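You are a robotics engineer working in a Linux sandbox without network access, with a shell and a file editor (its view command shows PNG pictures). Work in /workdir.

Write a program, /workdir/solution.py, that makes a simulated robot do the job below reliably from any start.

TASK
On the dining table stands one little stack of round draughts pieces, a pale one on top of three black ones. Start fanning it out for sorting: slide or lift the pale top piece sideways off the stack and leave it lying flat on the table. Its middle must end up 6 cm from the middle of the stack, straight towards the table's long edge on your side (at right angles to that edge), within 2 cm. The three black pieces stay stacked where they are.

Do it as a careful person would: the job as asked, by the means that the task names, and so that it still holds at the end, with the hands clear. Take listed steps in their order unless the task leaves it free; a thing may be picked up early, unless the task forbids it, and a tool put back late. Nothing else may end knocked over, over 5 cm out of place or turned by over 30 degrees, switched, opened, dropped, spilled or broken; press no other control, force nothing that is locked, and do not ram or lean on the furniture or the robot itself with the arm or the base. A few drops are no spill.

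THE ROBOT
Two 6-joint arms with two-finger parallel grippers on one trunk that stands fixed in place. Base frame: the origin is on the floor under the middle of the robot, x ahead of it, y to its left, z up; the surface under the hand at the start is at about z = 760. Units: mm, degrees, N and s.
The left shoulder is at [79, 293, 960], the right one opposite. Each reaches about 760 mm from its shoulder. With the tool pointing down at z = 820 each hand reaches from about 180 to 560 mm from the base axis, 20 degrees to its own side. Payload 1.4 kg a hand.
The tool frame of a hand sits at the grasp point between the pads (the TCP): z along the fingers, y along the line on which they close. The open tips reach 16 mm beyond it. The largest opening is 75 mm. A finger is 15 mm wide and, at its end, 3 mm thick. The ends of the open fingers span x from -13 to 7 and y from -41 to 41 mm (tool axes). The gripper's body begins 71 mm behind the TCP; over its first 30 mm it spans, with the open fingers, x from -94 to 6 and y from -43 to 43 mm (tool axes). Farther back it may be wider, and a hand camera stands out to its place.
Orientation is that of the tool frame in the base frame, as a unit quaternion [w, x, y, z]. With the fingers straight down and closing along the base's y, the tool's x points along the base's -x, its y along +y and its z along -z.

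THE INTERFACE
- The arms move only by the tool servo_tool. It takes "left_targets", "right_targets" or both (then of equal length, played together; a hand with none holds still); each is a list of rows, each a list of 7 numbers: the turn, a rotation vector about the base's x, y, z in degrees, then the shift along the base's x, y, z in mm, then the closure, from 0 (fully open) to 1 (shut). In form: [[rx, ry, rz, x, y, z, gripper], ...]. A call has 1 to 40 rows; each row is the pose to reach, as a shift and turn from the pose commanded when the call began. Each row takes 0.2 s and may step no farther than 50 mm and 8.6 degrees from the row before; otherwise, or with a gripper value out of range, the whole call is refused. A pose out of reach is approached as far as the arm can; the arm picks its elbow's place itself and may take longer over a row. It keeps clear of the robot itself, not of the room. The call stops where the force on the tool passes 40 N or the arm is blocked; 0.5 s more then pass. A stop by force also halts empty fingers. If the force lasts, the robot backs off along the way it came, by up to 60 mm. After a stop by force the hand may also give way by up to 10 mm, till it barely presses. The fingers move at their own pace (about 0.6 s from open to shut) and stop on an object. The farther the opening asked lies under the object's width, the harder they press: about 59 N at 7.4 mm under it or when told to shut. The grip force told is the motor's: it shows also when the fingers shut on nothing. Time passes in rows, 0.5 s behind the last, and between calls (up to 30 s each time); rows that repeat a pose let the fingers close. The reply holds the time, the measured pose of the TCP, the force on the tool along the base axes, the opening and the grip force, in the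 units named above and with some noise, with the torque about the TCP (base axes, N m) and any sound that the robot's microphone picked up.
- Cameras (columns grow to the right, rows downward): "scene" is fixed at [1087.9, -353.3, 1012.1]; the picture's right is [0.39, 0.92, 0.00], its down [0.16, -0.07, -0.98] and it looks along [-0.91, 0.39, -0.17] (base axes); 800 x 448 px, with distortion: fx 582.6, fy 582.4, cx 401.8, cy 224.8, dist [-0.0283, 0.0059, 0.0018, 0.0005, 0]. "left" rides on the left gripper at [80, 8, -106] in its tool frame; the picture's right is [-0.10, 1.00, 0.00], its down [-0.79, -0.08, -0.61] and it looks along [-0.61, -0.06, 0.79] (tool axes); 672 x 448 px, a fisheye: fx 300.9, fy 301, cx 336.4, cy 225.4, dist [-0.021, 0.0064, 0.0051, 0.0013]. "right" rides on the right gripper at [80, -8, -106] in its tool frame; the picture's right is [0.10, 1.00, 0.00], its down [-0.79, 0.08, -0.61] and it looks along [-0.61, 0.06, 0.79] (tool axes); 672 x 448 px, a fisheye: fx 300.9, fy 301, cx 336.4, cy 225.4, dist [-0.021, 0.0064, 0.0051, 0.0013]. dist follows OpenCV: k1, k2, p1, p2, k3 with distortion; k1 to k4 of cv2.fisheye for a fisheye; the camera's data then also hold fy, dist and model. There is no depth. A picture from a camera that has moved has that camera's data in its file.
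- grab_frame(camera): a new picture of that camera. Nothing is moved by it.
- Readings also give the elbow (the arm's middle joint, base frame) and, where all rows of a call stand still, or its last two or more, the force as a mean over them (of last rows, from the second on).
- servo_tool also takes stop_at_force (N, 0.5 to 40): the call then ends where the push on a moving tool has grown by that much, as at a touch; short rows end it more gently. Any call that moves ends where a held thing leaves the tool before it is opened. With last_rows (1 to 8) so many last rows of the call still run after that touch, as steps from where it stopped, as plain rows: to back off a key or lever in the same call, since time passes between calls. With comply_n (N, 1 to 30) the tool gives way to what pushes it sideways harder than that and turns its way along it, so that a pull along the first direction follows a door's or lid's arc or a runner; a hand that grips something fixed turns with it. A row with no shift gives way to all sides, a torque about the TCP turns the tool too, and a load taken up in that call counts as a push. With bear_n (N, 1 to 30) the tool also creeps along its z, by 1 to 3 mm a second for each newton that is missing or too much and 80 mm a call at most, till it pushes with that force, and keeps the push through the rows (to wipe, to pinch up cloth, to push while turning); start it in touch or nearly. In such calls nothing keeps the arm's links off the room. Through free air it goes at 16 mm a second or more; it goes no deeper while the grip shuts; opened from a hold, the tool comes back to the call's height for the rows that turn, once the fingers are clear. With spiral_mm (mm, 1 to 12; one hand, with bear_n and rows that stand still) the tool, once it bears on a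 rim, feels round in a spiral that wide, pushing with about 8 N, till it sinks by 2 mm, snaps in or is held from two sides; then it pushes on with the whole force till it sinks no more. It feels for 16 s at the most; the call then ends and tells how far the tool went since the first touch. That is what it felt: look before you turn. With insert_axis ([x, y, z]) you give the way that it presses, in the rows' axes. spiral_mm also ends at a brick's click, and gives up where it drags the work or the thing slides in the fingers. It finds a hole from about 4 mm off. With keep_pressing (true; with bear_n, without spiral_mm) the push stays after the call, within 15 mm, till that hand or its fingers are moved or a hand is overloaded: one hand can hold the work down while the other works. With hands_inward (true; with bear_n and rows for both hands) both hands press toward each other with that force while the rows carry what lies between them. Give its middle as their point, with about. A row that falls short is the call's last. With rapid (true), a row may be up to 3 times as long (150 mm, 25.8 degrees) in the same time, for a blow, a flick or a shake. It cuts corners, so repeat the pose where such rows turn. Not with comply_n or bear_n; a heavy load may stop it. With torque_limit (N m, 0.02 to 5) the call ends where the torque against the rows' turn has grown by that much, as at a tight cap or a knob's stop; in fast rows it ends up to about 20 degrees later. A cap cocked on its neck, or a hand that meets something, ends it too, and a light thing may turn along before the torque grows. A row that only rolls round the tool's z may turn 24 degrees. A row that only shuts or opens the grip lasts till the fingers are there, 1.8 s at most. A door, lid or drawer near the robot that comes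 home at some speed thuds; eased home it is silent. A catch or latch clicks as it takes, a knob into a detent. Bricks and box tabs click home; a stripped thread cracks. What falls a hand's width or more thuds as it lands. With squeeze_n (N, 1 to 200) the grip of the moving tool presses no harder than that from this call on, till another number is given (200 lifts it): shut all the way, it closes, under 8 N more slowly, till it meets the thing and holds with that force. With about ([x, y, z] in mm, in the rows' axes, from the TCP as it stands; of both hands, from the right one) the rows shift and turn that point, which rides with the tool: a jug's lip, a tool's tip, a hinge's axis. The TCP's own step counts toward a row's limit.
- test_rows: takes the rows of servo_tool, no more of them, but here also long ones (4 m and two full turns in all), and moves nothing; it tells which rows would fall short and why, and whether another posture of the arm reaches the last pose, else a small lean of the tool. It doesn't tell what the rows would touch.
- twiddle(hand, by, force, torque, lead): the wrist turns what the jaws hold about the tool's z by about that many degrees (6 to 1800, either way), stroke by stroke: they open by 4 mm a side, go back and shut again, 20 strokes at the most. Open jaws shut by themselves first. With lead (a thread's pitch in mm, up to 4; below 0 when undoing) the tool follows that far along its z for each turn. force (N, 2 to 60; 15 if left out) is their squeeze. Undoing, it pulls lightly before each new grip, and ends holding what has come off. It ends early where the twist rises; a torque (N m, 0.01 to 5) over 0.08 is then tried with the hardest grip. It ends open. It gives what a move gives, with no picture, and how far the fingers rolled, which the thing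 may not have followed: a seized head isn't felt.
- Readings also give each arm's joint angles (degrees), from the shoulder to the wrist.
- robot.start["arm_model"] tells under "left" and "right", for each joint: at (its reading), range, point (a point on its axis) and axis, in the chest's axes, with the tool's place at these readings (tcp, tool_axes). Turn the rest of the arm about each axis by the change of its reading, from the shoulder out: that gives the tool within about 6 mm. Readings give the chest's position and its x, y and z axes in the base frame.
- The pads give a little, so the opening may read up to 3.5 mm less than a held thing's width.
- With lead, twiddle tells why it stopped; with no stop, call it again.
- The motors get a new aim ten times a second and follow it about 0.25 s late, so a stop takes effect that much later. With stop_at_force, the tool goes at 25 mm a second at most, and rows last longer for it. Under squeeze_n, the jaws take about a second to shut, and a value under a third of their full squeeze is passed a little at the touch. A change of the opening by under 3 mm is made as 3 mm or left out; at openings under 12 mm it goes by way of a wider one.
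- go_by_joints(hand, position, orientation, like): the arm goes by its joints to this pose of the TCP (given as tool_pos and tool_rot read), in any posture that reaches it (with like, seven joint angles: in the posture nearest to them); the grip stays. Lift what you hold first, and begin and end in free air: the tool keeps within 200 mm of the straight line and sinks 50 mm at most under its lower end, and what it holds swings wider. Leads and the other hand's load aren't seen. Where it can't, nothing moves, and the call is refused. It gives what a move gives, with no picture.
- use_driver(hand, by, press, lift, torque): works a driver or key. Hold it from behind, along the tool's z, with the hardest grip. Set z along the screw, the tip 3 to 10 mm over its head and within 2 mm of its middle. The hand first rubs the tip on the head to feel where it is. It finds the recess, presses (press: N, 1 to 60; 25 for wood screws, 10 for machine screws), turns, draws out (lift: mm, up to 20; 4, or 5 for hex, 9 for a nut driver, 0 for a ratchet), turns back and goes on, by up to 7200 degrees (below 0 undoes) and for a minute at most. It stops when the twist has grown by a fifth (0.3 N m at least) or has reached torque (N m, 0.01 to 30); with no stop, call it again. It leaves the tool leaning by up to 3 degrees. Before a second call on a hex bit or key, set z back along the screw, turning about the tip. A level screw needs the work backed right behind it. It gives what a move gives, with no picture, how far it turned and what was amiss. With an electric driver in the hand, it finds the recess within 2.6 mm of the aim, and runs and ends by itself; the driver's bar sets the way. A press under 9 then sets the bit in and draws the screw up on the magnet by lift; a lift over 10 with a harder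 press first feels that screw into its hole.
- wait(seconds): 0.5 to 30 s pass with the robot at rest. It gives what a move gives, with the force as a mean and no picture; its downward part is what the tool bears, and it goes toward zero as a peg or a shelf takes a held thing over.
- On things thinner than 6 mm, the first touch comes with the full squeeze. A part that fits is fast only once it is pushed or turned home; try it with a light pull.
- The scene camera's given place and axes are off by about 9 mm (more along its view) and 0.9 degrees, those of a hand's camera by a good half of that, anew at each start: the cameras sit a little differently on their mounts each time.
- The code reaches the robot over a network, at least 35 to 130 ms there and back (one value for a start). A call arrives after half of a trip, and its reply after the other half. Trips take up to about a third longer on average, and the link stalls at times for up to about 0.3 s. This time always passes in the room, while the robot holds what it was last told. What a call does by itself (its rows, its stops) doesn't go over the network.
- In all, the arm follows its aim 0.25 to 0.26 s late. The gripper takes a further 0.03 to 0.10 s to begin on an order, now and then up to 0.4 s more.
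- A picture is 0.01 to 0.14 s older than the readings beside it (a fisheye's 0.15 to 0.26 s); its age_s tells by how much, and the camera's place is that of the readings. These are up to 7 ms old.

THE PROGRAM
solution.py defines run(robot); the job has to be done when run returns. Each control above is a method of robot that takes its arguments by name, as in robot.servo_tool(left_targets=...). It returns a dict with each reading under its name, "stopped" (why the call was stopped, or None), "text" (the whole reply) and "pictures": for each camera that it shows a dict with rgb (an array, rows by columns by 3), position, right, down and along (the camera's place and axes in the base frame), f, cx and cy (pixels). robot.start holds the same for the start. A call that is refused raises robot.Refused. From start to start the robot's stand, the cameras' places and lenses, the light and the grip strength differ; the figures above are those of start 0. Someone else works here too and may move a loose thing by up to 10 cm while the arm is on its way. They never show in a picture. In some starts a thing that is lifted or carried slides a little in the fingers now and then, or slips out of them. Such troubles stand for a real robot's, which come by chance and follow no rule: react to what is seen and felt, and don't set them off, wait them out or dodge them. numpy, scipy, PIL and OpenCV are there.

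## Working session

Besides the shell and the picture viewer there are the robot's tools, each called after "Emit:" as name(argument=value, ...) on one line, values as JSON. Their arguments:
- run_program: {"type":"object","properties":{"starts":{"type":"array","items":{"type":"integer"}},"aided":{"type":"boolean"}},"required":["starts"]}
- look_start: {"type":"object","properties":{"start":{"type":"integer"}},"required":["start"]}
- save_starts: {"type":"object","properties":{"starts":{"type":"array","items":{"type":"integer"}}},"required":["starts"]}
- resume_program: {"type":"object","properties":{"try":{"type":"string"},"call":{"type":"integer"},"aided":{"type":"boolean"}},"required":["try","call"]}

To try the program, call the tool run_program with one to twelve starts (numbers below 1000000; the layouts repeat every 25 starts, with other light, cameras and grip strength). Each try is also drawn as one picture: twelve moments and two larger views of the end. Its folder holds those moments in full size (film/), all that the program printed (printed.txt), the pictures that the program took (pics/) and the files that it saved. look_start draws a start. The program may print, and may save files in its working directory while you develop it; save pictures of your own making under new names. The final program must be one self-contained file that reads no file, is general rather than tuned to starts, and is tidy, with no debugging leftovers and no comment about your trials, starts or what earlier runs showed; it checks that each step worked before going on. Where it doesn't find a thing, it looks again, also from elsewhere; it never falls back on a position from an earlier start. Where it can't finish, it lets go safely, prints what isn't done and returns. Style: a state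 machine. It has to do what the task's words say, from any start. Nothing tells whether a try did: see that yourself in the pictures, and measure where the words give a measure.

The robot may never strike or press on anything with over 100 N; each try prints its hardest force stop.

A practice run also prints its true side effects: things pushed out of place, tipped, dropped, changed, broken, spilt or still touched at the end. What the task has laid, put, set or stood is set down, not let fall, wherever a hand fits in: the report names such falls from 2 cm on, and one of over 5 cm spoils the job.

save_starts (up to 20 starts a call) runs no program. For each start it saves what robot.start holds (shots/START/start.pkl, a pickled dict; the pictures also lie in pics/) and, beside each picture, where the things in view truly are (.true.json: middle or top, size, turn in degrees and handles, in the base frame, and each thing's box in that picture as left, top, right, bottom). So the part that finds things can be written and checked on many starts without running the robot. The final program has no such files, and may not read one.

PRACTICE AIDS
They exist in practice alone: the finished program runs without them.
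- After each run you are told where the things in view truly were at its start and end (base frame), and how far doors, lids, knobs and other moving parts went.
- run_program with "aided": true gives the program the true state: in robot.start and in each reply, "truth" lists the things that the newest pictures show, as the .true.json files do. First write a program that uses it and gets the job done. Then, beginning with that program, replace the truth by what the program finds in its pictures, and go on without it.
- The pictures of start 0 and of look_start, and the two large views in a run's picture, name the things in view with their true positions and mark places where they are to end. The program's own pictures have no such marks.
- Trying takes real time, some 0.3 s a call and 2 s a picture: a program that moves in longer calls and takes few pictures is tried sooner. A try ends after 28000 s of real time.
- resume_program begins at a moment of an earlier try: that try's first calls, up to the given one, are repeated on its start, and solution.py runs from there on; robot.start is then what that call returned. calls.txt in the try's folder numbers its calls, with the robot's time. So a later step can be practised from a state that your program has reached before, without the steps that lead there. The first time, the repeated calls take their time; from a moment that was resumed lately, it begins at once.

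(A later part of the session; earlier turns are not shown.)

Emit:
run_program(starts=[100,101,102,103,104,105,106,107,108,109,110,111])

```text
start 100: the program ran to its end; ended at 58 s after 43 calls; force stops 0; side effects: none; picture: runs/016_start100/film.png
truly, at the start (base frame, mm): pale draughts piece middle [495.0, 14.0, 791.0], turned -135.0 degrees; dining table top [453.0, -42.0, 760.0], turned -135.0 degrees; dark draughts piece middle [495.0, 14.0, 782.0], turned -135.0 degrees; lighter trigger middle [303.0, 286.0, 789.0], slid to -0.0 (shut 0.0, open 4.0); dark draughts piece middle [495.0, 14.0, 773.0], turned -135.0 degrees; dark draughts piece middle [495.0, 14.0, 764.0], turned -135.0 degrees; long gas lighter middle [326.0, 270.0, 772.0], turned -35.0 degrees; three-two domino middle [136.0, 316.0, 764.0], turned -120.0 degrees; five-one domino middle [116.0, 353.0, 764.0], turned -134.0 degrees; double-one domino middle [171.0, 378.0, 764.0], turned 134.0 degrees; double-three domino middle [123.0, 411.0, 764.0], turned -85.0 degrees; double-five domino middle [204.0, 440.0, 764.0], turned 121.0 degrees; three-one domino middle [159.0, 438.0, 764.0], turned 102.0 degrees; bread roll middle [732.0, -343.0, 791.0]
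truly, at the end (base frame, mm): pale draughts piece middle [452.0, -27.0, 764.0], turned -125.0 degrees; dining table top [453.0, -42.0, 760.0], turned -135.0 degrees; dark draughts piece middle [495.0, 14.0, 782.0], turned -135.0 degrees; dark draughts piece middle [495.0, 14.0, 773.0], turned -135.0 degrees; dark draughts piece middle [495.0, 14.0, 764.0], turned -135.0 degrees; lighter trigger middle [303.0, 286.0, 789.0], slid to -0.0 (shut 0.0, open 4.0); long gas lighter middle [326.0, 270.0, 772.0], turned -35.0 degrees; double-five domino middle [204.0, 440.0, 764.0], turned 121.0 degrees; double-one domino middle [171.0, 378.0, 764.0], turned 134.0 degrees; three-one domino middle [159.0, 438.0, 764.0], turned 102.0 degrees; pale draughts piece middle [345.0, 536.0, 776.0], turned 139.0 degrees; two-one domino middle [189.0, 504.0, 764.0], turned 116.0 degrees; three-two domino middle [136.0, 316.0, 764.0], turned -120.0 degrees; double-three domino middle [123.0, 411.0, 764.0], turned -85.0 degrees; five-one domino middle [116.0, 353.0, 764.0], turned -134.0 degrees; one-blank domino middle [150.0, 502.0, 764.0], turned 107.0 degrees
truly, parts that move: lighter trigger slides from 0 (shut) to 4 (open) mm: -0 at the start, -0 to -0 on the way, -0 at the end
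Done: the pale piece lies flat, 59 mm from the stack and 2 mm from its goal.

start 101: the program ran to its end; ended at 50 s after 36 calls; force stops 0; side effects: none; picture: runs/016_start101/film.png
truly, at the start (base frame, mm): pale draughts piece middle [424.0, 85.0, 791.0], turned -135.0 degrees; dining table top [382.0, 28.0, 760.0], turned -135.0 degrees; dark draughts piece middle [424.0, 85.0, 782.0], turned -135.0 degrees; lighter trigger middle [233.0, 357.0, 789.0], slid to -0.0 (shut 0.0, open 4.0); dark draughts piece middle [424.0, 85.0, 773.0], turned -135.0 degrees; long gas lighter middle [256.0, 341.0, 772.0], turned -35.0 degrees; dark draughts piece middle [424.0, 85.0, 764.0], turned -135.0 degrees; three-two domino middle [65.0, 387.0, 764.0], turned -120.0 degrees; double-one domino middle [100.0, 449.0, 764.0], turned 134.0 degrees; five-one domino middle [46.0, 424.0, 764.0], turned -134.0 degrees; double-five domino middle [133.0, 510.0, 764.0], turned 121.0 degrees; three-one domino middle [88.0, 509.0, 764.0], turned 102.0 degrees; bread roll middle [661.0, -272.0, 791.0]; double-three domino middle [53.0, 482.0, 764.0], turned -85.0 degrees; pale draughts piece middle [275.0, 607.0, 776.0], turned 139.0 degrees; two-one domino middle [118.0, 574.0, 764.0], turned 116.0 degrees
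truly, at the end (base frame, mm): pale draughts piece middle [384.0, 42.0, 764.0], turned -135.0 degrees; dining table top [382.0, 28.0, 760.0], turned -135.0 degrees; dark draughts piece middle [424.0, 85.0, 782.0], turned -135.0 degrees; dark draughts piece middle [424.0, 85.0, 773.0], turned -135.0 degrees; dark draughts piece middle [424.0, 85.0, 764.0], turned -135.0 degrees; lighter trigger middle [233.0, 357.0, 789.0], slid to -0.0 (shut 0.0, open 4.0); long gas lighter middle [256.0, 341.0, 772.0], turned -35.0 degrees; double-one domino middle [100.0, 449.0, 764.0], turned 134.0 degrees; double-five domino middle [133.0, 510.0, 764.0], turned 121.0 degrees; pale draughts piece middle [275.0, 607.0, 776.0], turned 139.0 degrees; three-two domino middle [65.0, 387.0, 764.0], turned -120.0 degrees; three-one domino middle [88.0, 509.0, 764.0], turned 102.0 degrees; five-one domino middle [46.0, 424.0, 764.0], turned -134.0 degrees; two-one domino middle [118.0, 574.0, 764.0], turned 116.0 degrees; double-three domino middle [53.0, 482.0, 764.0], turned -85.0 degrees; pale draughts piece middle [271.0, 659.0, 776.0], turned -146.0 degrees
truly, parts that move: lighter trigger slides from 0 (shut) to 4 (open) mm: -0 at the start, -0 to -0 on the way, -0 at the end; lantern wick knob turns from 0 (shut) to 120 (open) degrees: 0 at the start, 0 to 0 on the way, 0 at the end
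Done: the pale piece lies flat, 60 mm from the stack and 2 mm from its goal.

start 102: the program ran to its end; ended at 55 s after 43 calls; force stops 0; side effects: none; picture: runs/016_start102/film.png
truly, at the start (base frame, mm): pale draughts piece middle [460.0, 50.0, 791.0], turned -135.0 degrees; dining table top [417.0, -7.0, 760.0], turned -135.0 degrees; dark draughts piece middle [460.0, 50.0, 782.0], turned -135.0 degrees; double-five domino middle [168.0, 475.0, 764.0], turned 121.0 degrees; lighter trigger middle [268.0, 322.0, 789.0], slid to -0.0 (shut 0.0, open 4.0); pale draughts piece middle [310.0, 571.0, 776.0], turned 139.0 degrees; long gas lighter middle [291.0, 305.0, 772.0], turned -35.0 degrees; two-one domino middle [154.0, 539.0, 764.0], turned 116.0 degrees; double-one domino middle [136.0, 413.0, 764.0], turned 134.0 degrees; three-one domino middle [124.0, 474.0, 764.0], turned 102.0 degrees; pale draughts piece middle [306.0, 624.0, 776.0], turned -146.0 degrees; one-blank domino middle [115.0, 537.0, 764.0], turned 107.0 degrees; double-three domino middle [88.0, 446.0, 764.0], turned -85.0 degrees; pale draughts piece middle [359.0, 628.0, 776.0], turned 162.0 degrees; five-four domino middle [77.0, 512.0, 764.0], turned -80.0 degrees; dark draughts piece middle [460.0, 50.0, 773.0], turned -135.0 degrees
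truly, at the end (base frame, mm): pale draughts piece middle [420.0, 9.0, 764.0], turned -131.0 degrees; dining table top [417.0, -7.0, 760.0], turned -135.0 degrees; dark draughts piece middle [460.0, 50.0, 782.0], turned -135.0 degrees; dark draughts piece middle [460.0, 50.0, 773.0], turned -135.0 degrees; dark draughts piece middle [460.0, 50.0, 764.0], turned -135.0 degrees; lighter trigger middle [268.0, 322.0, 789.0], slid to -0.0 (shut 0.0, open 4.0); long gas lighter middle [291.0, 305.0, 772.0], turned -35.0 degrees; double-five domino middle [168.0, 475.0, 764.0], turned 121.0 degrees; double-one domino middle [136.0, 413.0, 764.0], turned 134.0 degrees; pale draughts piece middle [310.0, 571.0, 776.0], turned 139.0 degrees; three-one domino middle [124.0, 474.0, 764.0], turned 102.0 degrees; two-one domino middle [154.0, 539.0, 764.0], turned 116.0 degrees; double-three domino middle [88.0, 446.0, 764.0], turned -85.0 degrees; one-blank domino middle [115.0, 537.0, 764.0], turned 107.0 degrees; pale draughts piece middle [306.0, 624.0, 776.0], turned -146.0 degrees; five-four domino middle [77.0, 512.0, 764.0], turned -80.0 degrees
truly, parts that move: lighter trigger slides from 0 (shut) to 4 (open) mm: -0 at the start, -0 to -0 on the way, -0 at the end; lantern wick knob turns from 0 (shut) to 120 (open) degrees: 0 at the start, 0 to 0 on the way, 0 at the end
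Done: the pale piece lies flat, 57 mm from the stack and 3 mm from its goal.

start 103: the program ran to its end; ended at 52 s after 37 calls; force stops 0; side effects: none; picture: runs/016_start103/film.png
truly, at the start (base frame, mm): pale draughts piece middle [495.0, 14.0, 791.0], turned -135.0 degrees; dining table top [453.0, -42.0, 760.0], turned -135.0 degrees; dark draughts piece middle [495.0, 14.0, 782.0], turned -135.0 degrees; dark draughts piece middle [495.0, 14.0, 773.0], turned -135.0 degrees; lighter trigger middle [303.0, 286.0, 789.0], slid to -0.0 (shut 0.0, open 4.0); dark draughts piece middle [495.0, 14.0, 764.0], turned -135.0 degrees; long gas lighter middle [326.0, 270.0, 772.0], turned -35.0 degrees; three-two domino middle [136.0, 316.0, 764.0], turned -120.0 degrees; double-one domino middle [171.0, 378.0, 764.0], turned 134.0 degrees; five-one domino middle [116.0, 353.0, 764.0], turned -134.0 degrees; double-five domino middle [204.0, 440.0, 764.0], turned 121.0 degrees; three-one domino middle [159.0, 438.0, 764.0], turned 102.0 degrees; double-three domino middle [123.0, 411.0, 764.0], turned -85.0 degrees; lantern wick knob middle [783.0, 37.0, 782.0], turned to 0.0 degrees (shut 0.0, open 120.0); pale draughts piece middle [345.0, 536.0, 776.0], turned 139.0 degrees; bread roll middle [732.0, -343.0, 791.0]
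truly, at the end (base frame, mm): pale draughts piece middle [456.0, -27.0, 764.0], turned -135.0 degrees; dining table top [453.0, -42.0, 760.0], turned -135.0 degrees; dark draughts piece middle [495.0, 14.0, 782.0], turned -135.0 degrees; dark draughts piece middle [495.0, 14.0, 773.0], turned -135.0 degrees; dark draughts piece middle [495.0, 14.0, 764.0], turned -135.0 degrees; lighter trigger middle [303.0, 286.0, 789.0], slid to -0.0 (shut 0.0, open 4.0); long gas lighter middle [326.0, 270.0, 772.0], turned -35.0 degrees; double-five domino middle [204.0, 440.0, 764.0], turned 121.0 degrees; double-one domino middle [171.0, 378.0, 764.0], turned 134.0 degrees; three-one domino middle [159.0, 438.0, 764.0], turned 102.0 degrees; pale draughts piece middle [345.0, 536.0, 776.0], turned 139.0 degrees; two-one domino middle [189.0, 504.0, 764.0], turned 116.0 degrees; double-three domino middle [123.0, 411.0, 764.0], turned -85.0 degrees; three-two domino middle [136.0, 316.0, 764.0], turned -120.0 degrees; five-one domino middle [116.0, 353.0, 764.0], turned -134.0 degrees; one-blank domino middle [150.0, 502.0, 764.0], turned 107.0 degrees
truly, parts that move: lighter trigger slides from 0 (shut) to 4 (open) mm: -0 at the start, -0 to -0 on the way, -0 at the end; lantern wick knob turns from 0 (shut) to 120 (open) degrees: 0 at the start, 0 to 0 on the way, 0 at the end
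Done: the pale piece lies flat, 58 mm from the stack and 2 mm from its goal.

start 104: the program ran to its end; ended at 50 s after 36 calls; force stops 0; side effects: none; picture: runs/016_start104/film.png
truly, at the start (base frame, mm): pale draughts piece middle [424.0, 85.0, 791.0], turned -135.0 degrees; dining table top [382.0, 28.0, 760.0], turned -135.0 degrees; dark draughts piece middle [424.0, 85.0, 782.0], turned -135.0 degrees; dark draughts piece middle [424.0, 85.0, 773.0], turned -135.0 degrees; dark draughts piece middle [424.0, 85.0, 764.0], turned -135.0 degrees; lighter trigger middle [233.0, 357.0, 789.0], slid to -0.0 (shut 0.0, open 4.0); long gas lighter middle [256.0, 341.0, 772.0], turned -35.0 degrees; three-two domino middle [65.0, 387.0, 764.0], turned -120.0 degrees; lantern wick knob middle [712.0, 108.0, 782.0], turned to 0.0 degrees (shut 0.0, open 120.0); double-one domino middle [100.0, 449.0, 764.0], turned 134.0 degrees; bread roll middle [661.0, -272.0, 791.0]; storm lantern globe middle [770.0, 148.0, 881.0], slid to -0.0 (shut 0.0, open 40.0); storm lantern middle [771.0, 149.0, 924.0], turned -55.0 degrees; double-five domino middle [133.0, 510.0, 764.0], turned 121.0 degrees
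truly, at the end (base frame, mm): pale draughts piece middle [384.0, 44.0, 764.0], turned -134.0 degrees; dining table top [382.0, 28.0, 760.0], turned -135.0 degrees; dark draughts piece middle [424.0, 85.0, 782.0], turned -135.0 degrees; dark draughts piece middle [424.0, 85.0, 773.0], turned -135.0 degrees; dark draughts piece middle [424.0, 85.0, 764.0], turned -135.0 degrees; lighter trigger middle [233.0, 357.0, 789.0], slid to -0.0 (shut 0.0, open 4.0); long gas lighter middle [256.0, 341.0, 772.0], turned -35.0 degrees; double-one domino middle [100.0, 449.0, 764.0], turned 134.0 degrees; double-five domino middle [133.0, 510.0, 764.0], turned 121.0 degrees; pale draughts piece middle [274.0, 607.0, 776.0], turned 139.0 degrees; three-two domino middle [65.0, 387.0, 764.0], turned -120.0 degrees; three-one domino middle [88.0, 509.0, 764.0], turned 102.0 degrees; double-three domino middle [53.0, 482.0, 764.0], turned -85.0 degrees; two-one domino middle [118.0, 574.0, 764.0], turned 116.0 degrees; pale draughts piece middle [271.0, 659.0, 776.0], turned -146.0 degrees; pale draughts piece middle [324.0, 663.0, 776.0], turned 162.0 degrees
truly, parts that move: lighter trigger slides from 0 (shut) to 4 (open) mm: -0 at the start, -0 to -0 on the way, -0 at the end; lantern wick knob turns from 0 (shut) to 120 (open) degrees: 0 at the start, 0 to 0 on the way, 0 at the end; storm lantern globe slides from 0 (shut) to 40 (open) mm: -0 at the start, -0 to -0 on the way, -0 at the end
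Done: the pale piece lies flat, 58 mm from the stack and 3 mm from its goal.

start 105: the program ran to its end; ended at 61 s after 43 calls; force stops 0; side effects: none; picture: runs/016_start105/film.png
truly, at the start (base frame, mm): pale draughts piece middle [460.0, 49.0, 791.0], turned -135.0 degrees; dining table top [417.0, -7.0, 760.0], turned -135.0 degrees; dark draughts piece middle [460.0, 49.0, 782.0], turned -135.0 degrees; dark draughts piece middle [460.0, 49.0, 773.0], turned -135.0 degrees; dark draughts piece middle [460.0, 49.0, 764.0], turned -135.0 degrees; lighter trigger middle [268.0, 321.0, 789.0], slid to -0.0 (shut 0.0, open 4.0); long gas lighter middle [291.0, 305.0, 772.0], turned -35.0 degrees; double-one domino middle [136.0, 413.0, 764.0], turned 134.0 degrees; double-five domino middle [168.0, 475.0, 764.0], turned 121.0 degrees
truly, at the end (base frame, mm): pale draughts piece middle [418.0, 8.0, 764.0], turned -135.0 degrees; dining table top [417.0, -7.0, 760.0], turned -135.0 degrees; dark draughts piece middle [459.0, 49.0, 782.0], turned -135.0 degrees; dark draughts piece middle [460.0, 49.0, 773.0], turned -135.0 degrees; dark draughts piece middle [460.0, 49.0, 764.0], turned -135.0 degrees; lighter trigger middle [268.0, 321.0, 789.0], slid to -0.0 (shut 0.0, open 4.0); long gas lighter middle [291.0, 305.0, 772.0], turned -35.0 degrees; double-five domino middle [168.0, 475.0, 764.0], turned 121.0 degrees; double-one domino middle [136.0, 413.0, 764.0], turned 134.0 degrees; pale draughts piece middle [310.0, 571.0, 776.0], turned 139.0 degrees; three-one domino middle [124.0, 474.0, 764.0], turned 102.0 degrees; two-one domino middle [154.0, 539.0, 764.0], turned 116.0 degrees; pale draughts piece middle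 [306.0, 624.0, 776.0], turned -146.0 degrees; pale draughts piece middle [359.0, 628.0, 776.0], turned 162.0 degrees; lantern wick knob middle [748.0, 72.0, 782.0], turned to 0.0 degrees (shut 0.0, open 120.0); tall candle middle [629.0, 530.0, 880.0], turned -135.0 degrees
truly, parts that move: lighter trigger slides from 0 (shut) to 4 (open) mm: -0 at the start, -0 to -0 on the way, -0 at the end; lantern wick knob turns from 0 (shut) to 120 (open) degrees: 0 at the start, 0 to 0 on the way, 0 at the end; storm lantern globe slides from 0 (shut) to 40 (open) mm: -0 at the start, -0 to -0 on the way, -0 at the end
Done: the pale piece lies flat, 59 mm from the stack and 1 mm from its goal.

start 106: the program ran to its end; ended at 52 s after 38 calls; force stops 0; side effects: none; picture: runs/016_start106/film.png
truly, at the start (base frame, mm): pale draughts piece middle [495.0, 14.0, 791.0], turned -135.0 degrees; dining table top [453.0, -42.0, 760.0], turned -135.0 degrees; dark draughts piece middle [495.0, 14.0, 782.0], turned -135.0 degrees; lighter trigger middle [303.0, 286.0, 789.0], slid to -0.0 (shut 0.0, open 4.0); long gas lighter middle [326.0, 270.0, 772.0], turned -35.0 degrees; dark draughts piece middle [495.0, 14.0, 773.0], turned -135.0 degrees; dark draughts piece middle [495.0, 14.0, 764.0], turned -135.0 degrees; three-two domino middle [136.0, 316.0, 764.0], turned -120.0 degrees; double-one domino middle [171.0, 378.0, 764.0], turned 134.0 degrees; five-one domino middle [116.0, 353.0, 764.0], turned -134.0 degrees; double-five domino middle [204.0, 440.0, 764.0], turned 121.0 degrees; double-blank domino middle [56.0, 286.0, 764.0], turned -11.0 degrees; two-blank domino middle [61.0, 322.0, 764.0], turned 169.0 degrees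; three-one domino middle [159.0, 438.0, 764.0], turned 102.0 degrees; double-three domino middle [123.0, 411.0, 764.0], turned -85.0 degrees; six-blank domino middle [63.0, 364.0, 764.0], turned -178.0 degrees
truly, at the end (base frame, mm): pale draughts piece middle [453.0, -28.0, 764.0], turned -136.0 degrees; dining table top [453.0, -42.0, 760.0], turned -135.0 degrees; dark draughts piece middle [495.0, 14.0, 782.0], turned -135.0 degrees; dark draughts piece middle [495.0, 14.0, 773.0], turned -135.0 degrees; dark draughts piece middle [495.0, 14.0, 764.0], turned -135.0 degrees; lighter trigger middle [303.0, 286.0, 789.0], slid to -0.0 (shut 0.0, open 4.0); long gas lighter middle [326.0, 270.0, 772.0], turned -35.0 degrees; double-five domino middle [204.0, 440.0, 764.0], turned 121.0 degrees; double-one domino middle [171.0, 378.0, 764.0], turned 134.0 degrees; three-one domino middle [159.0, 438.0, 764.0], turned 102.0 degrees; pale draughts piece middle [345.0, 536.0, 776.0], turned 139.0 degrees; two-one domino middle [189.0, 504.0, 764.0], turned 116.0 degrees; three-two domino middle [136.0, 316.0, 764.0], turned -120.0 degrees; double-three domino middle [123.0, 411.0, 764.0], turned -85.0 degrees; five-one domino middle [116.0, 353.0, 764.0], turned -134.0 degrees; one-blank domino middle [150.0, 502.0, 764.0], turned 107.0 degrees
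truly, parts that move: lighter trigger slides from 0 (shut) to 4 (open) mm: -0 at the start, -0 to -0 on the way, -0 at the end
Done: the pale piece lies flat, 57 mm from the stack and 3 mm from its goal.

start 107: the program ran to its end; ended at 56 s after 41 calls; force stops 0; side effects: none; picture: runs/016_start107/film.png
truly, at the start (base frame, mm): pale draughts piece middle [424.0, 85.0, 791.0], turned -135.0 degrees; dining table top [382.0, 28.0, 760.0], turned -135.0 degrees; dark draughts piece middle [424.0, 85.0, 782.0], turned -135.0 degrees; lighter trigger middle [233.0, 357.0, 789.0], slid to -0.0 (shut 0.0, open 4.0); dark draughts piece middle [424.0, 85.0, 773.0], turned -135.0 degrees; dark draughts piece middle [424.0, 85.0, 764.0], turned -135.0 degrees; long gas lighter middle [256.0, 341.0, 772.0], turned -35.0 degrees; double-one domino middle [100.0, 449.0, 764.0], turned 134.0 degrees; bread roll middle [661.0, -272.0, 791.0]; double-five domino middle [133.0, 510.0, 764.0], turned 121.0 degrees; pale draughts piece middle [275.0, 607.0, 776.0], turned 139.0 degrees
truly, at the end (base frame, mm): pale draughts piece middle [384.0, 44.0, 764.0], turned -135.0 degrees; dining table top [382.0, 28.0, 760.0], turned -135.0 degrees; dark draughts piece middle [424.0, 85.0, 782.0], turned -135.0 degrees; dark draughts piece middle [424.0, 85.0, 773.0], turned -135.0 degrees; dark draughts piece middle [424.0, 85.0, 764.0], turned -135.0 degrees; lighter trigger middle [233.0, 357.0, 789.0], slid to -0.0 (shut 0.0, open 4.0); long gas lighter middle [256.0, 341.0, 772.0], turned -35.0 degrees; double-one domino middle [100.0, 449.0, 764.0], turned 134.0 degrees; double-five domino middle [133.0, 510.0, 764.0], turned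 121.0 degrees; pale draughts piece middle [275.0, 607.0, 776.0], turned 139.0 degrees; two-one domino middle [118.0, 574.0, 764.0], turned 116.0 degrees; pale draughts piece middle [271.0, 659.0, 776.0], turned -146.0 degrees; pale draughts piece middle [324.0, 663.0, 776.0], turned 162.0 degrees; lantern wick knob middle [712.0, 108.0, 782.0], turned to 0.0 degrees (shut 0.0, open 120.0); tall candle middle [594.0, 566.0, 880.0], turned -135.0 degrees; tall brass candlestick middle [594.0, 566.0, 791.0], turned -135.0 degrees
truly, parts that move: lighter trigger slides from 0 (shut) to 4 (open) mm: -0 at the start, -0 to -0 on the way, -0 at the end; lantern wick knob turns from 0 (shut) to 120 (open) degrees: 0 at the start, 0 to 0 on the way, 0 at the end; storm lantern globe slides from 0 (shut) to 40 (open) mm: -0 at the start, -0 to -0 on the way, -0 at the end
Done: the pale piece lies flat, 58 mm from the stack and 2 mm from its goal.

start 108: the program ran to its end; ended at 57 s after 42 calls; force stops 0; side effects: none; picture: runs/016_start108/film.png
truly, at the start (base frame, mm): pale draughts piece middle [460.0, 49.0, 791.0], turned -135.0 degrees; dining table top [417.0, -7.0, 760.0], turned -135.0 degrees; dark draughts piece middle [460.0, 49.0, 782.0], turned -135.0 degrees; double-five domino middle [168.0, 475.0, 764.0], turned 121.0 degrees; pale draughts piece middle [310.0, 571.0, 776.0], turned 139.0 degrees; lighter trigger middle [268.0, 321.0, 789.0], slid to -0.0 (shut 0.0, open 4.0); long gas lighter middle [291.0, 305.0, 772.0], turned -35.0 degrees; two-one domino middle [154.0, 539.0, 764.0], turned 116.0 degrees; double-one domino middle [136.0, 413.0, 764.0], turned 134.0 degrees; three-one domino middle [124.0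, 474.0, 764.0], turned 102.0 degrees; pale draughts piece middle [306.0, 624.0, 776.0], turned -146.0 degrees; one-blank domino middle [115.0, 537.0, 764.0], turned 107.0 degrees; double-three domino middle [88.0, 446.0, 764.0], turned -85.0 degrees; dark draughts piece middle [460.0, 49.0, 773.0], turned -135.0 degrees; pale draughts piece middle [359.0, 628.0, 776.0], turned 162.0 degrees; dark draughts piece middle [460.0, 49.0, 764.0], turned -135.0 degrees
truly, at the end (base frame, mm): pale draughts piece middle [420.0, 9.0, 764.0], turned -135.0 degrees; dining table top [417.0, -7.0, 760.0], turned -135.0 degrees; dark draughts piece middle [460.0, 49.0, 782.0], turned -135.0 degrees; dark draughts piece middle [460.0, 49.0, 773.0], turned -135.0 degrees; dark draughts piece middle [460.0, 49.0, 764.0], turned -135.0 degrees; lighter trigger middle [268.0, 321.0, 789.0], slid to -0.0 (shut 0.0, open 4.0); long gas lighter middle [291.0, 305.0, 772.0], turned -35.0 degrees; double-five domino middle [168.0, 475.0, 764.0], turned 121.0 degrees; double-one domino middle [136.0, 413.0, 764.0], turned 134.0 degrees; pale draughts piece middle [310.0, 571.0, 776.0], turned 139.0 degrees; three-one domino middle [124.0, 474.0, 764.0], turned 102.0 degrees; three-two domino middle [100.0, 351.0, 764.0], turned -120.0 degrees; two-one domino middle [154.0, 539.0, 764.0], turned 116.0 degrees; double-three domino middle [88.0, 446.0, 764.0], turned -85.0 degrees; one-blank domino middle [115.0, 537.0, 764.0], turned 107.0 degrees; pale draughts piece middle [306.0, 624.0, 776.0], turned -146.0 degrees
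truly, parts that move: lighter trigger slides from 0 (shut) to 4 (open) mm: -0 at the start, -0 to -0 on the way, -0 at the end; lantern wick knob turns from 0 (shut) to 120 (open) degrees: 0 at the start, 0 to 0 on the way, 0 at the end
Done: the pale piece lies flat, 59 mm from the stack and 2 mm from its goal.

start 109: the program ran to its end; ended at 54 s after 38 calls; force stops 0; side effects: none; picture: runs/016_start109/film.png
truly, at the start (base frame, mm): pale draughts piece middle [495.0, 14.0, 791.0], turned -135.0 degrees; dining table top [453.0, -42.0, 760.0], turned -135.0 degrees; dark draughts piece middle [495.0, 14.0, 782.0], turned -135.0 degrees; lighter trigger middle [303.0, 286.0, 789.0], slid to -0.0 (shut 0.0, open 4.0); dark draughts piece middle [495.0, 14.0, 773.0], turned -135.0 degrees; dark draughts piece middle [495.0, 14.0, 764.0], turned -135.0 degrees; long gas lighter middle [326.0, 270.0, 772.0], turned -35.0 degrees; three-two domino middle [136.0, 316.0, 764.0], turned -120.0 degrees; double-blank domino middle [56.0, 286.0, 764.0], turned -11.0 degrees; five-one domino middle [116.0, 353.0, 764.0], turned -134.0 degrees; double-one domino middle [171.0, 378.0, 764.0], turned 134.0 degrees; two-blank domino middle [61.0, 322.0, 764.0], turned 169.0 degrees; six-blank domino middle [63.0, 364.0, 764.0], turned -178.0 degrees; double-three domino middle [123.0, 411.0, 764.0], turned -85.0 degrees; double-five domino middle [204.0, 440.0, 764.0], turned 121.0 degrees; bread roll middle [732.0, -343.0, 791.0]
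truly, at the end (base frame, mm): pale draughts piece middle [452.0, -25.0, 764.0], turned -136.0 degrees; dining table top [453.0, -42.0, 760.0], turned -135.0 degrees; dark draughts piece middle [495.0, 14.0, 782.0], turned -135.0 degrees; dark draughts piece middle [495.0, 14.0, 773.0], turned -135.0 degrees; dark draughts piece middle [495.0, 14.0, 764.0], turned -135.0 degrees; lighter trigger middle [303.0, 286.0, 789.0], slid to -0.0 (shut 0.0, open 4.0); long gas lighter middle [326.0, 270.0, 772.0], turned -35.0 degrees; double-five domino middle [204.0, 440.0, 764.0], turned 121.0 degrees; double-one domino middle [171.0, 378.0, 764.0], turned 134.0 degrees; three-one domino middle [159.0, 438.0, 764.0], turned 102.0 degrees; pale draughts piece middle [345.0, 536.0, 776.0], turned 139.0 degrees; two-one domino middle [189.0, 504.0, 764.0], turned 116.0 degrees; three-two domino middle [136.0, 316.0, 764.0], turned -120.0 degrees; double-three domino middle [123.0, 411.0, 764.0], turned -85.0 degrees; five-one domino middle [116.0, 353.0, 764.0], turned -134.0 degrees; one-blank domino middle [150.0, 502.0, 764.0], turned 107.0 degrees
truly, parts that move: lighter trigger slides from 0 (shut) to 4 (open) mm: -0 at the start, -0 to -0 on the way, -0 at the end
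Done: the pale piece lies flat, 59 mm from the stack and 5 mm from its goal.

start 110: the program ran to its end; ended at 60 s after 47 calls; force stops 0; side effects: none; picture: runs/016_start110/film.png
truly, at the start (base frame, mm): pale draughts piece middle [424.0, 85.0, 791.0], turned -135.0 degrees; dining table top [382.0, 28.0, 760.0], turned -135.0 degrees; dark draughts piece middle [424.0, 85.0, 782.0], turned -135.0 degrees; dark draughts piece middle [424.0, 85.0, 773.0], turned -135.0 degrees; dark draughts piece middle [424.0, 85.0, 764.0], turned -135.0 degrees; lighter trigger middle [233.0, 357.0, 789.0], slid to -0.0 (shut 0.0, open 4.0); long gas lighter middle [256.0, 341.0, 772.0], turned -35.0 degrees; double-one domino middle [100.0, 449.0, 764.0], turned 134.0 degrees; bread roll middle [661.0, -272.0, 791.0]; double-five domino middle [133.0, 510.0, 764.0], turned 121.0 degrees; lantern wick knob middle [712.0, 108.0, 782.0], turned to 0.0 degrees (shut 0.0, open 120.0); three-one domino middle [88.0, 509.0, 764.0], turned 102.0 degrees; double-three domino middle [53.0, 482.0, 764.0], turned -85.0 degrees; storm lantern globe middle [770.0, 148.0, 881.0], slid to -0.0 (shut 0.0, open 40.0); pale draughts piece middle [275.0, 607.0, 776.0], turned 139.0 degrees
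truly, at the end (base frame, mm): pale draughts piece middle [384.0, 42.0, 764.0], turned -135.0 degrees; dining table top [382.0, 28.0, 760.0], turned -135.0 degrees; dark draughts piece middle [424.0, 85.0, 782.0], turned -135.0 degrees; dark draughts piece middle [424.0, 85.0, 773.0], turned -135.0 degrees; dark draughts piece middle [424.0, 85.0, 764.0], turned -135.0 degrees; lighter trigger middle [233.0, 357.0, 789.0], slid to -0.0 (shut 0.0, open 4.0); long gas lighter middle [256.0, 341.0, 772.0], turned -35.0 degrees; double-one domino middle [100.0, 449.0, 764.0], turned 134.0 degrees; double-five domino middle [133.0, 510.0, 764.0], turned 121.0 degrees; pale draughts piece middle [275.0, 607.0, 776.0], turned 139.0 degrees; three-one domino middle [88.0, 509.0, 764.0], turned 102.0 degrees; double-three domino middle [53.0, 482.0, 764.0], turned -85.0 degrees; two-one domino middle [118.0, 574.0, 764.0], turned 116.0 degrees; pale draughts piece middle [271.0, 659.0, 776.0], turned -146.0 degrees; pale draughts piece middle [324.0, 663.0, 776.0], turned 162.0 degrees; one-blank domino middle [79.0, 573.0, 764.0], turned 107.0 degrees
truly, parts that move: lighter trigger slides from 0 (shut) to 4 (open) mm: -0 at the start, -0 to -0 on the way, -0 at the end; lantern wick knob turns from 0 (shut) to 120 (open) degrees: 0 at the start, 0 to 0 on the way, 0 at the end; storm lantern globe slides from 0 (shut) to 40 (open) mm: -0 at the start, -0 to -0 on the way, -0 at the end
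Done: the pale piece lies flat, 60 mm from the stack and 2 mm from its goal.

start 111: the program ran to its end; ended at 51 s after 38 calls; force stops 0; side effects: none; picture: runs/016_start111/film.png
truly, at the start (base frame, mm): pale draughts piece middle [460.0, 49.0, 791.0], turned -135.0 degrees; dining table top [417.0, -7.0, 760.0], turned -135.0 degrees; dark draughts piece middle [460.0, 49.0, 782.0], turned -135.0 degrees; dark draughts piece middle [460.0, 49.0, 773.0], turned -135.0 degrees; dark draughts piece middle [460.0, 49.0, 764.0], turned -135.0 degrees; lighter trigger middle [268.0, 321.0, 789.0], slid to -0.0 (shut 0.0, open 4.0); long gas lighter middle [291.0, 305.0, 772.0], turned -35.0 degrees; bread roll middle [696.0, -308.0, 791.0]; double-one domino middle [136.0, 413.0, 764.0], turned 134.0 degrees; double-five domino middle [168.0, 475.0, 764.0], turned 121.0 degrees; three-one domino middle [124.0, 474.0, 764.0], turned 102.0 degrees
truly, at the end (base frame, mm): pale draughts piece middle [417.0, 11.0, 764.0], turned -134.0 degrees; dining table top [417.0, -7.0, 760.0], turned -135.0 degrees; dark draughts piece middle [459.0, 49.0, 782.0], turned -135.0 degrees; dark draughts piece middle [460.0, 49.0, 773.0], turned -135.0 degrees; dark draughts piece middle [460.0, 49.0, 764.0], turned -135.0 degrees; lighter trigger middle [268.0, 321.0, 789.0], slid to -0.0 (shut 0.0, open 4.0); long gas lighter middle [291.0, 305.0, 772.0], turned -35.0 degrees; double-five domino middle [168.0, 475.0, 764.0], turned 121.0 degrees; double-one domino middle [136.0, 413.0, 764.0], turned 134.0 degrees; pale draughts piece middle [310.0, 571.0, 776.0], turned 139.0 degrees; three-one domino middle [124.0, 474.0, 764.0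], turned 102.0 degrees; two-one domino middle [154.0, 539.0, 764.0], turned 116.0 degrees; one-blank domino middle [115.0, 537.0, 764.0], turned 107.0 degrees; pale draughts piece middle [306.0, 624.0, 776.0], turned -146.0 degrees; five-four domino middle [77.0, 512.0, 764.0], turned -80.0 degrees; pale draughts piece middle [359.0, 628.0, 776.0], turned 162.0 degrees
truly, parts that move: lighter trigger slides from 0 (shut) to 4 (open) mm: -0 at the start, -0 to -0 on the way, -0 at the end; lantern wick knob turns from 0 (shut) to 120 (open) degrees: 0 at the start, 0 to 0 on the way, 0 at the end
Done: the pale piece lies flat, 58 mm from the stack and 2 mm from its goal.
```

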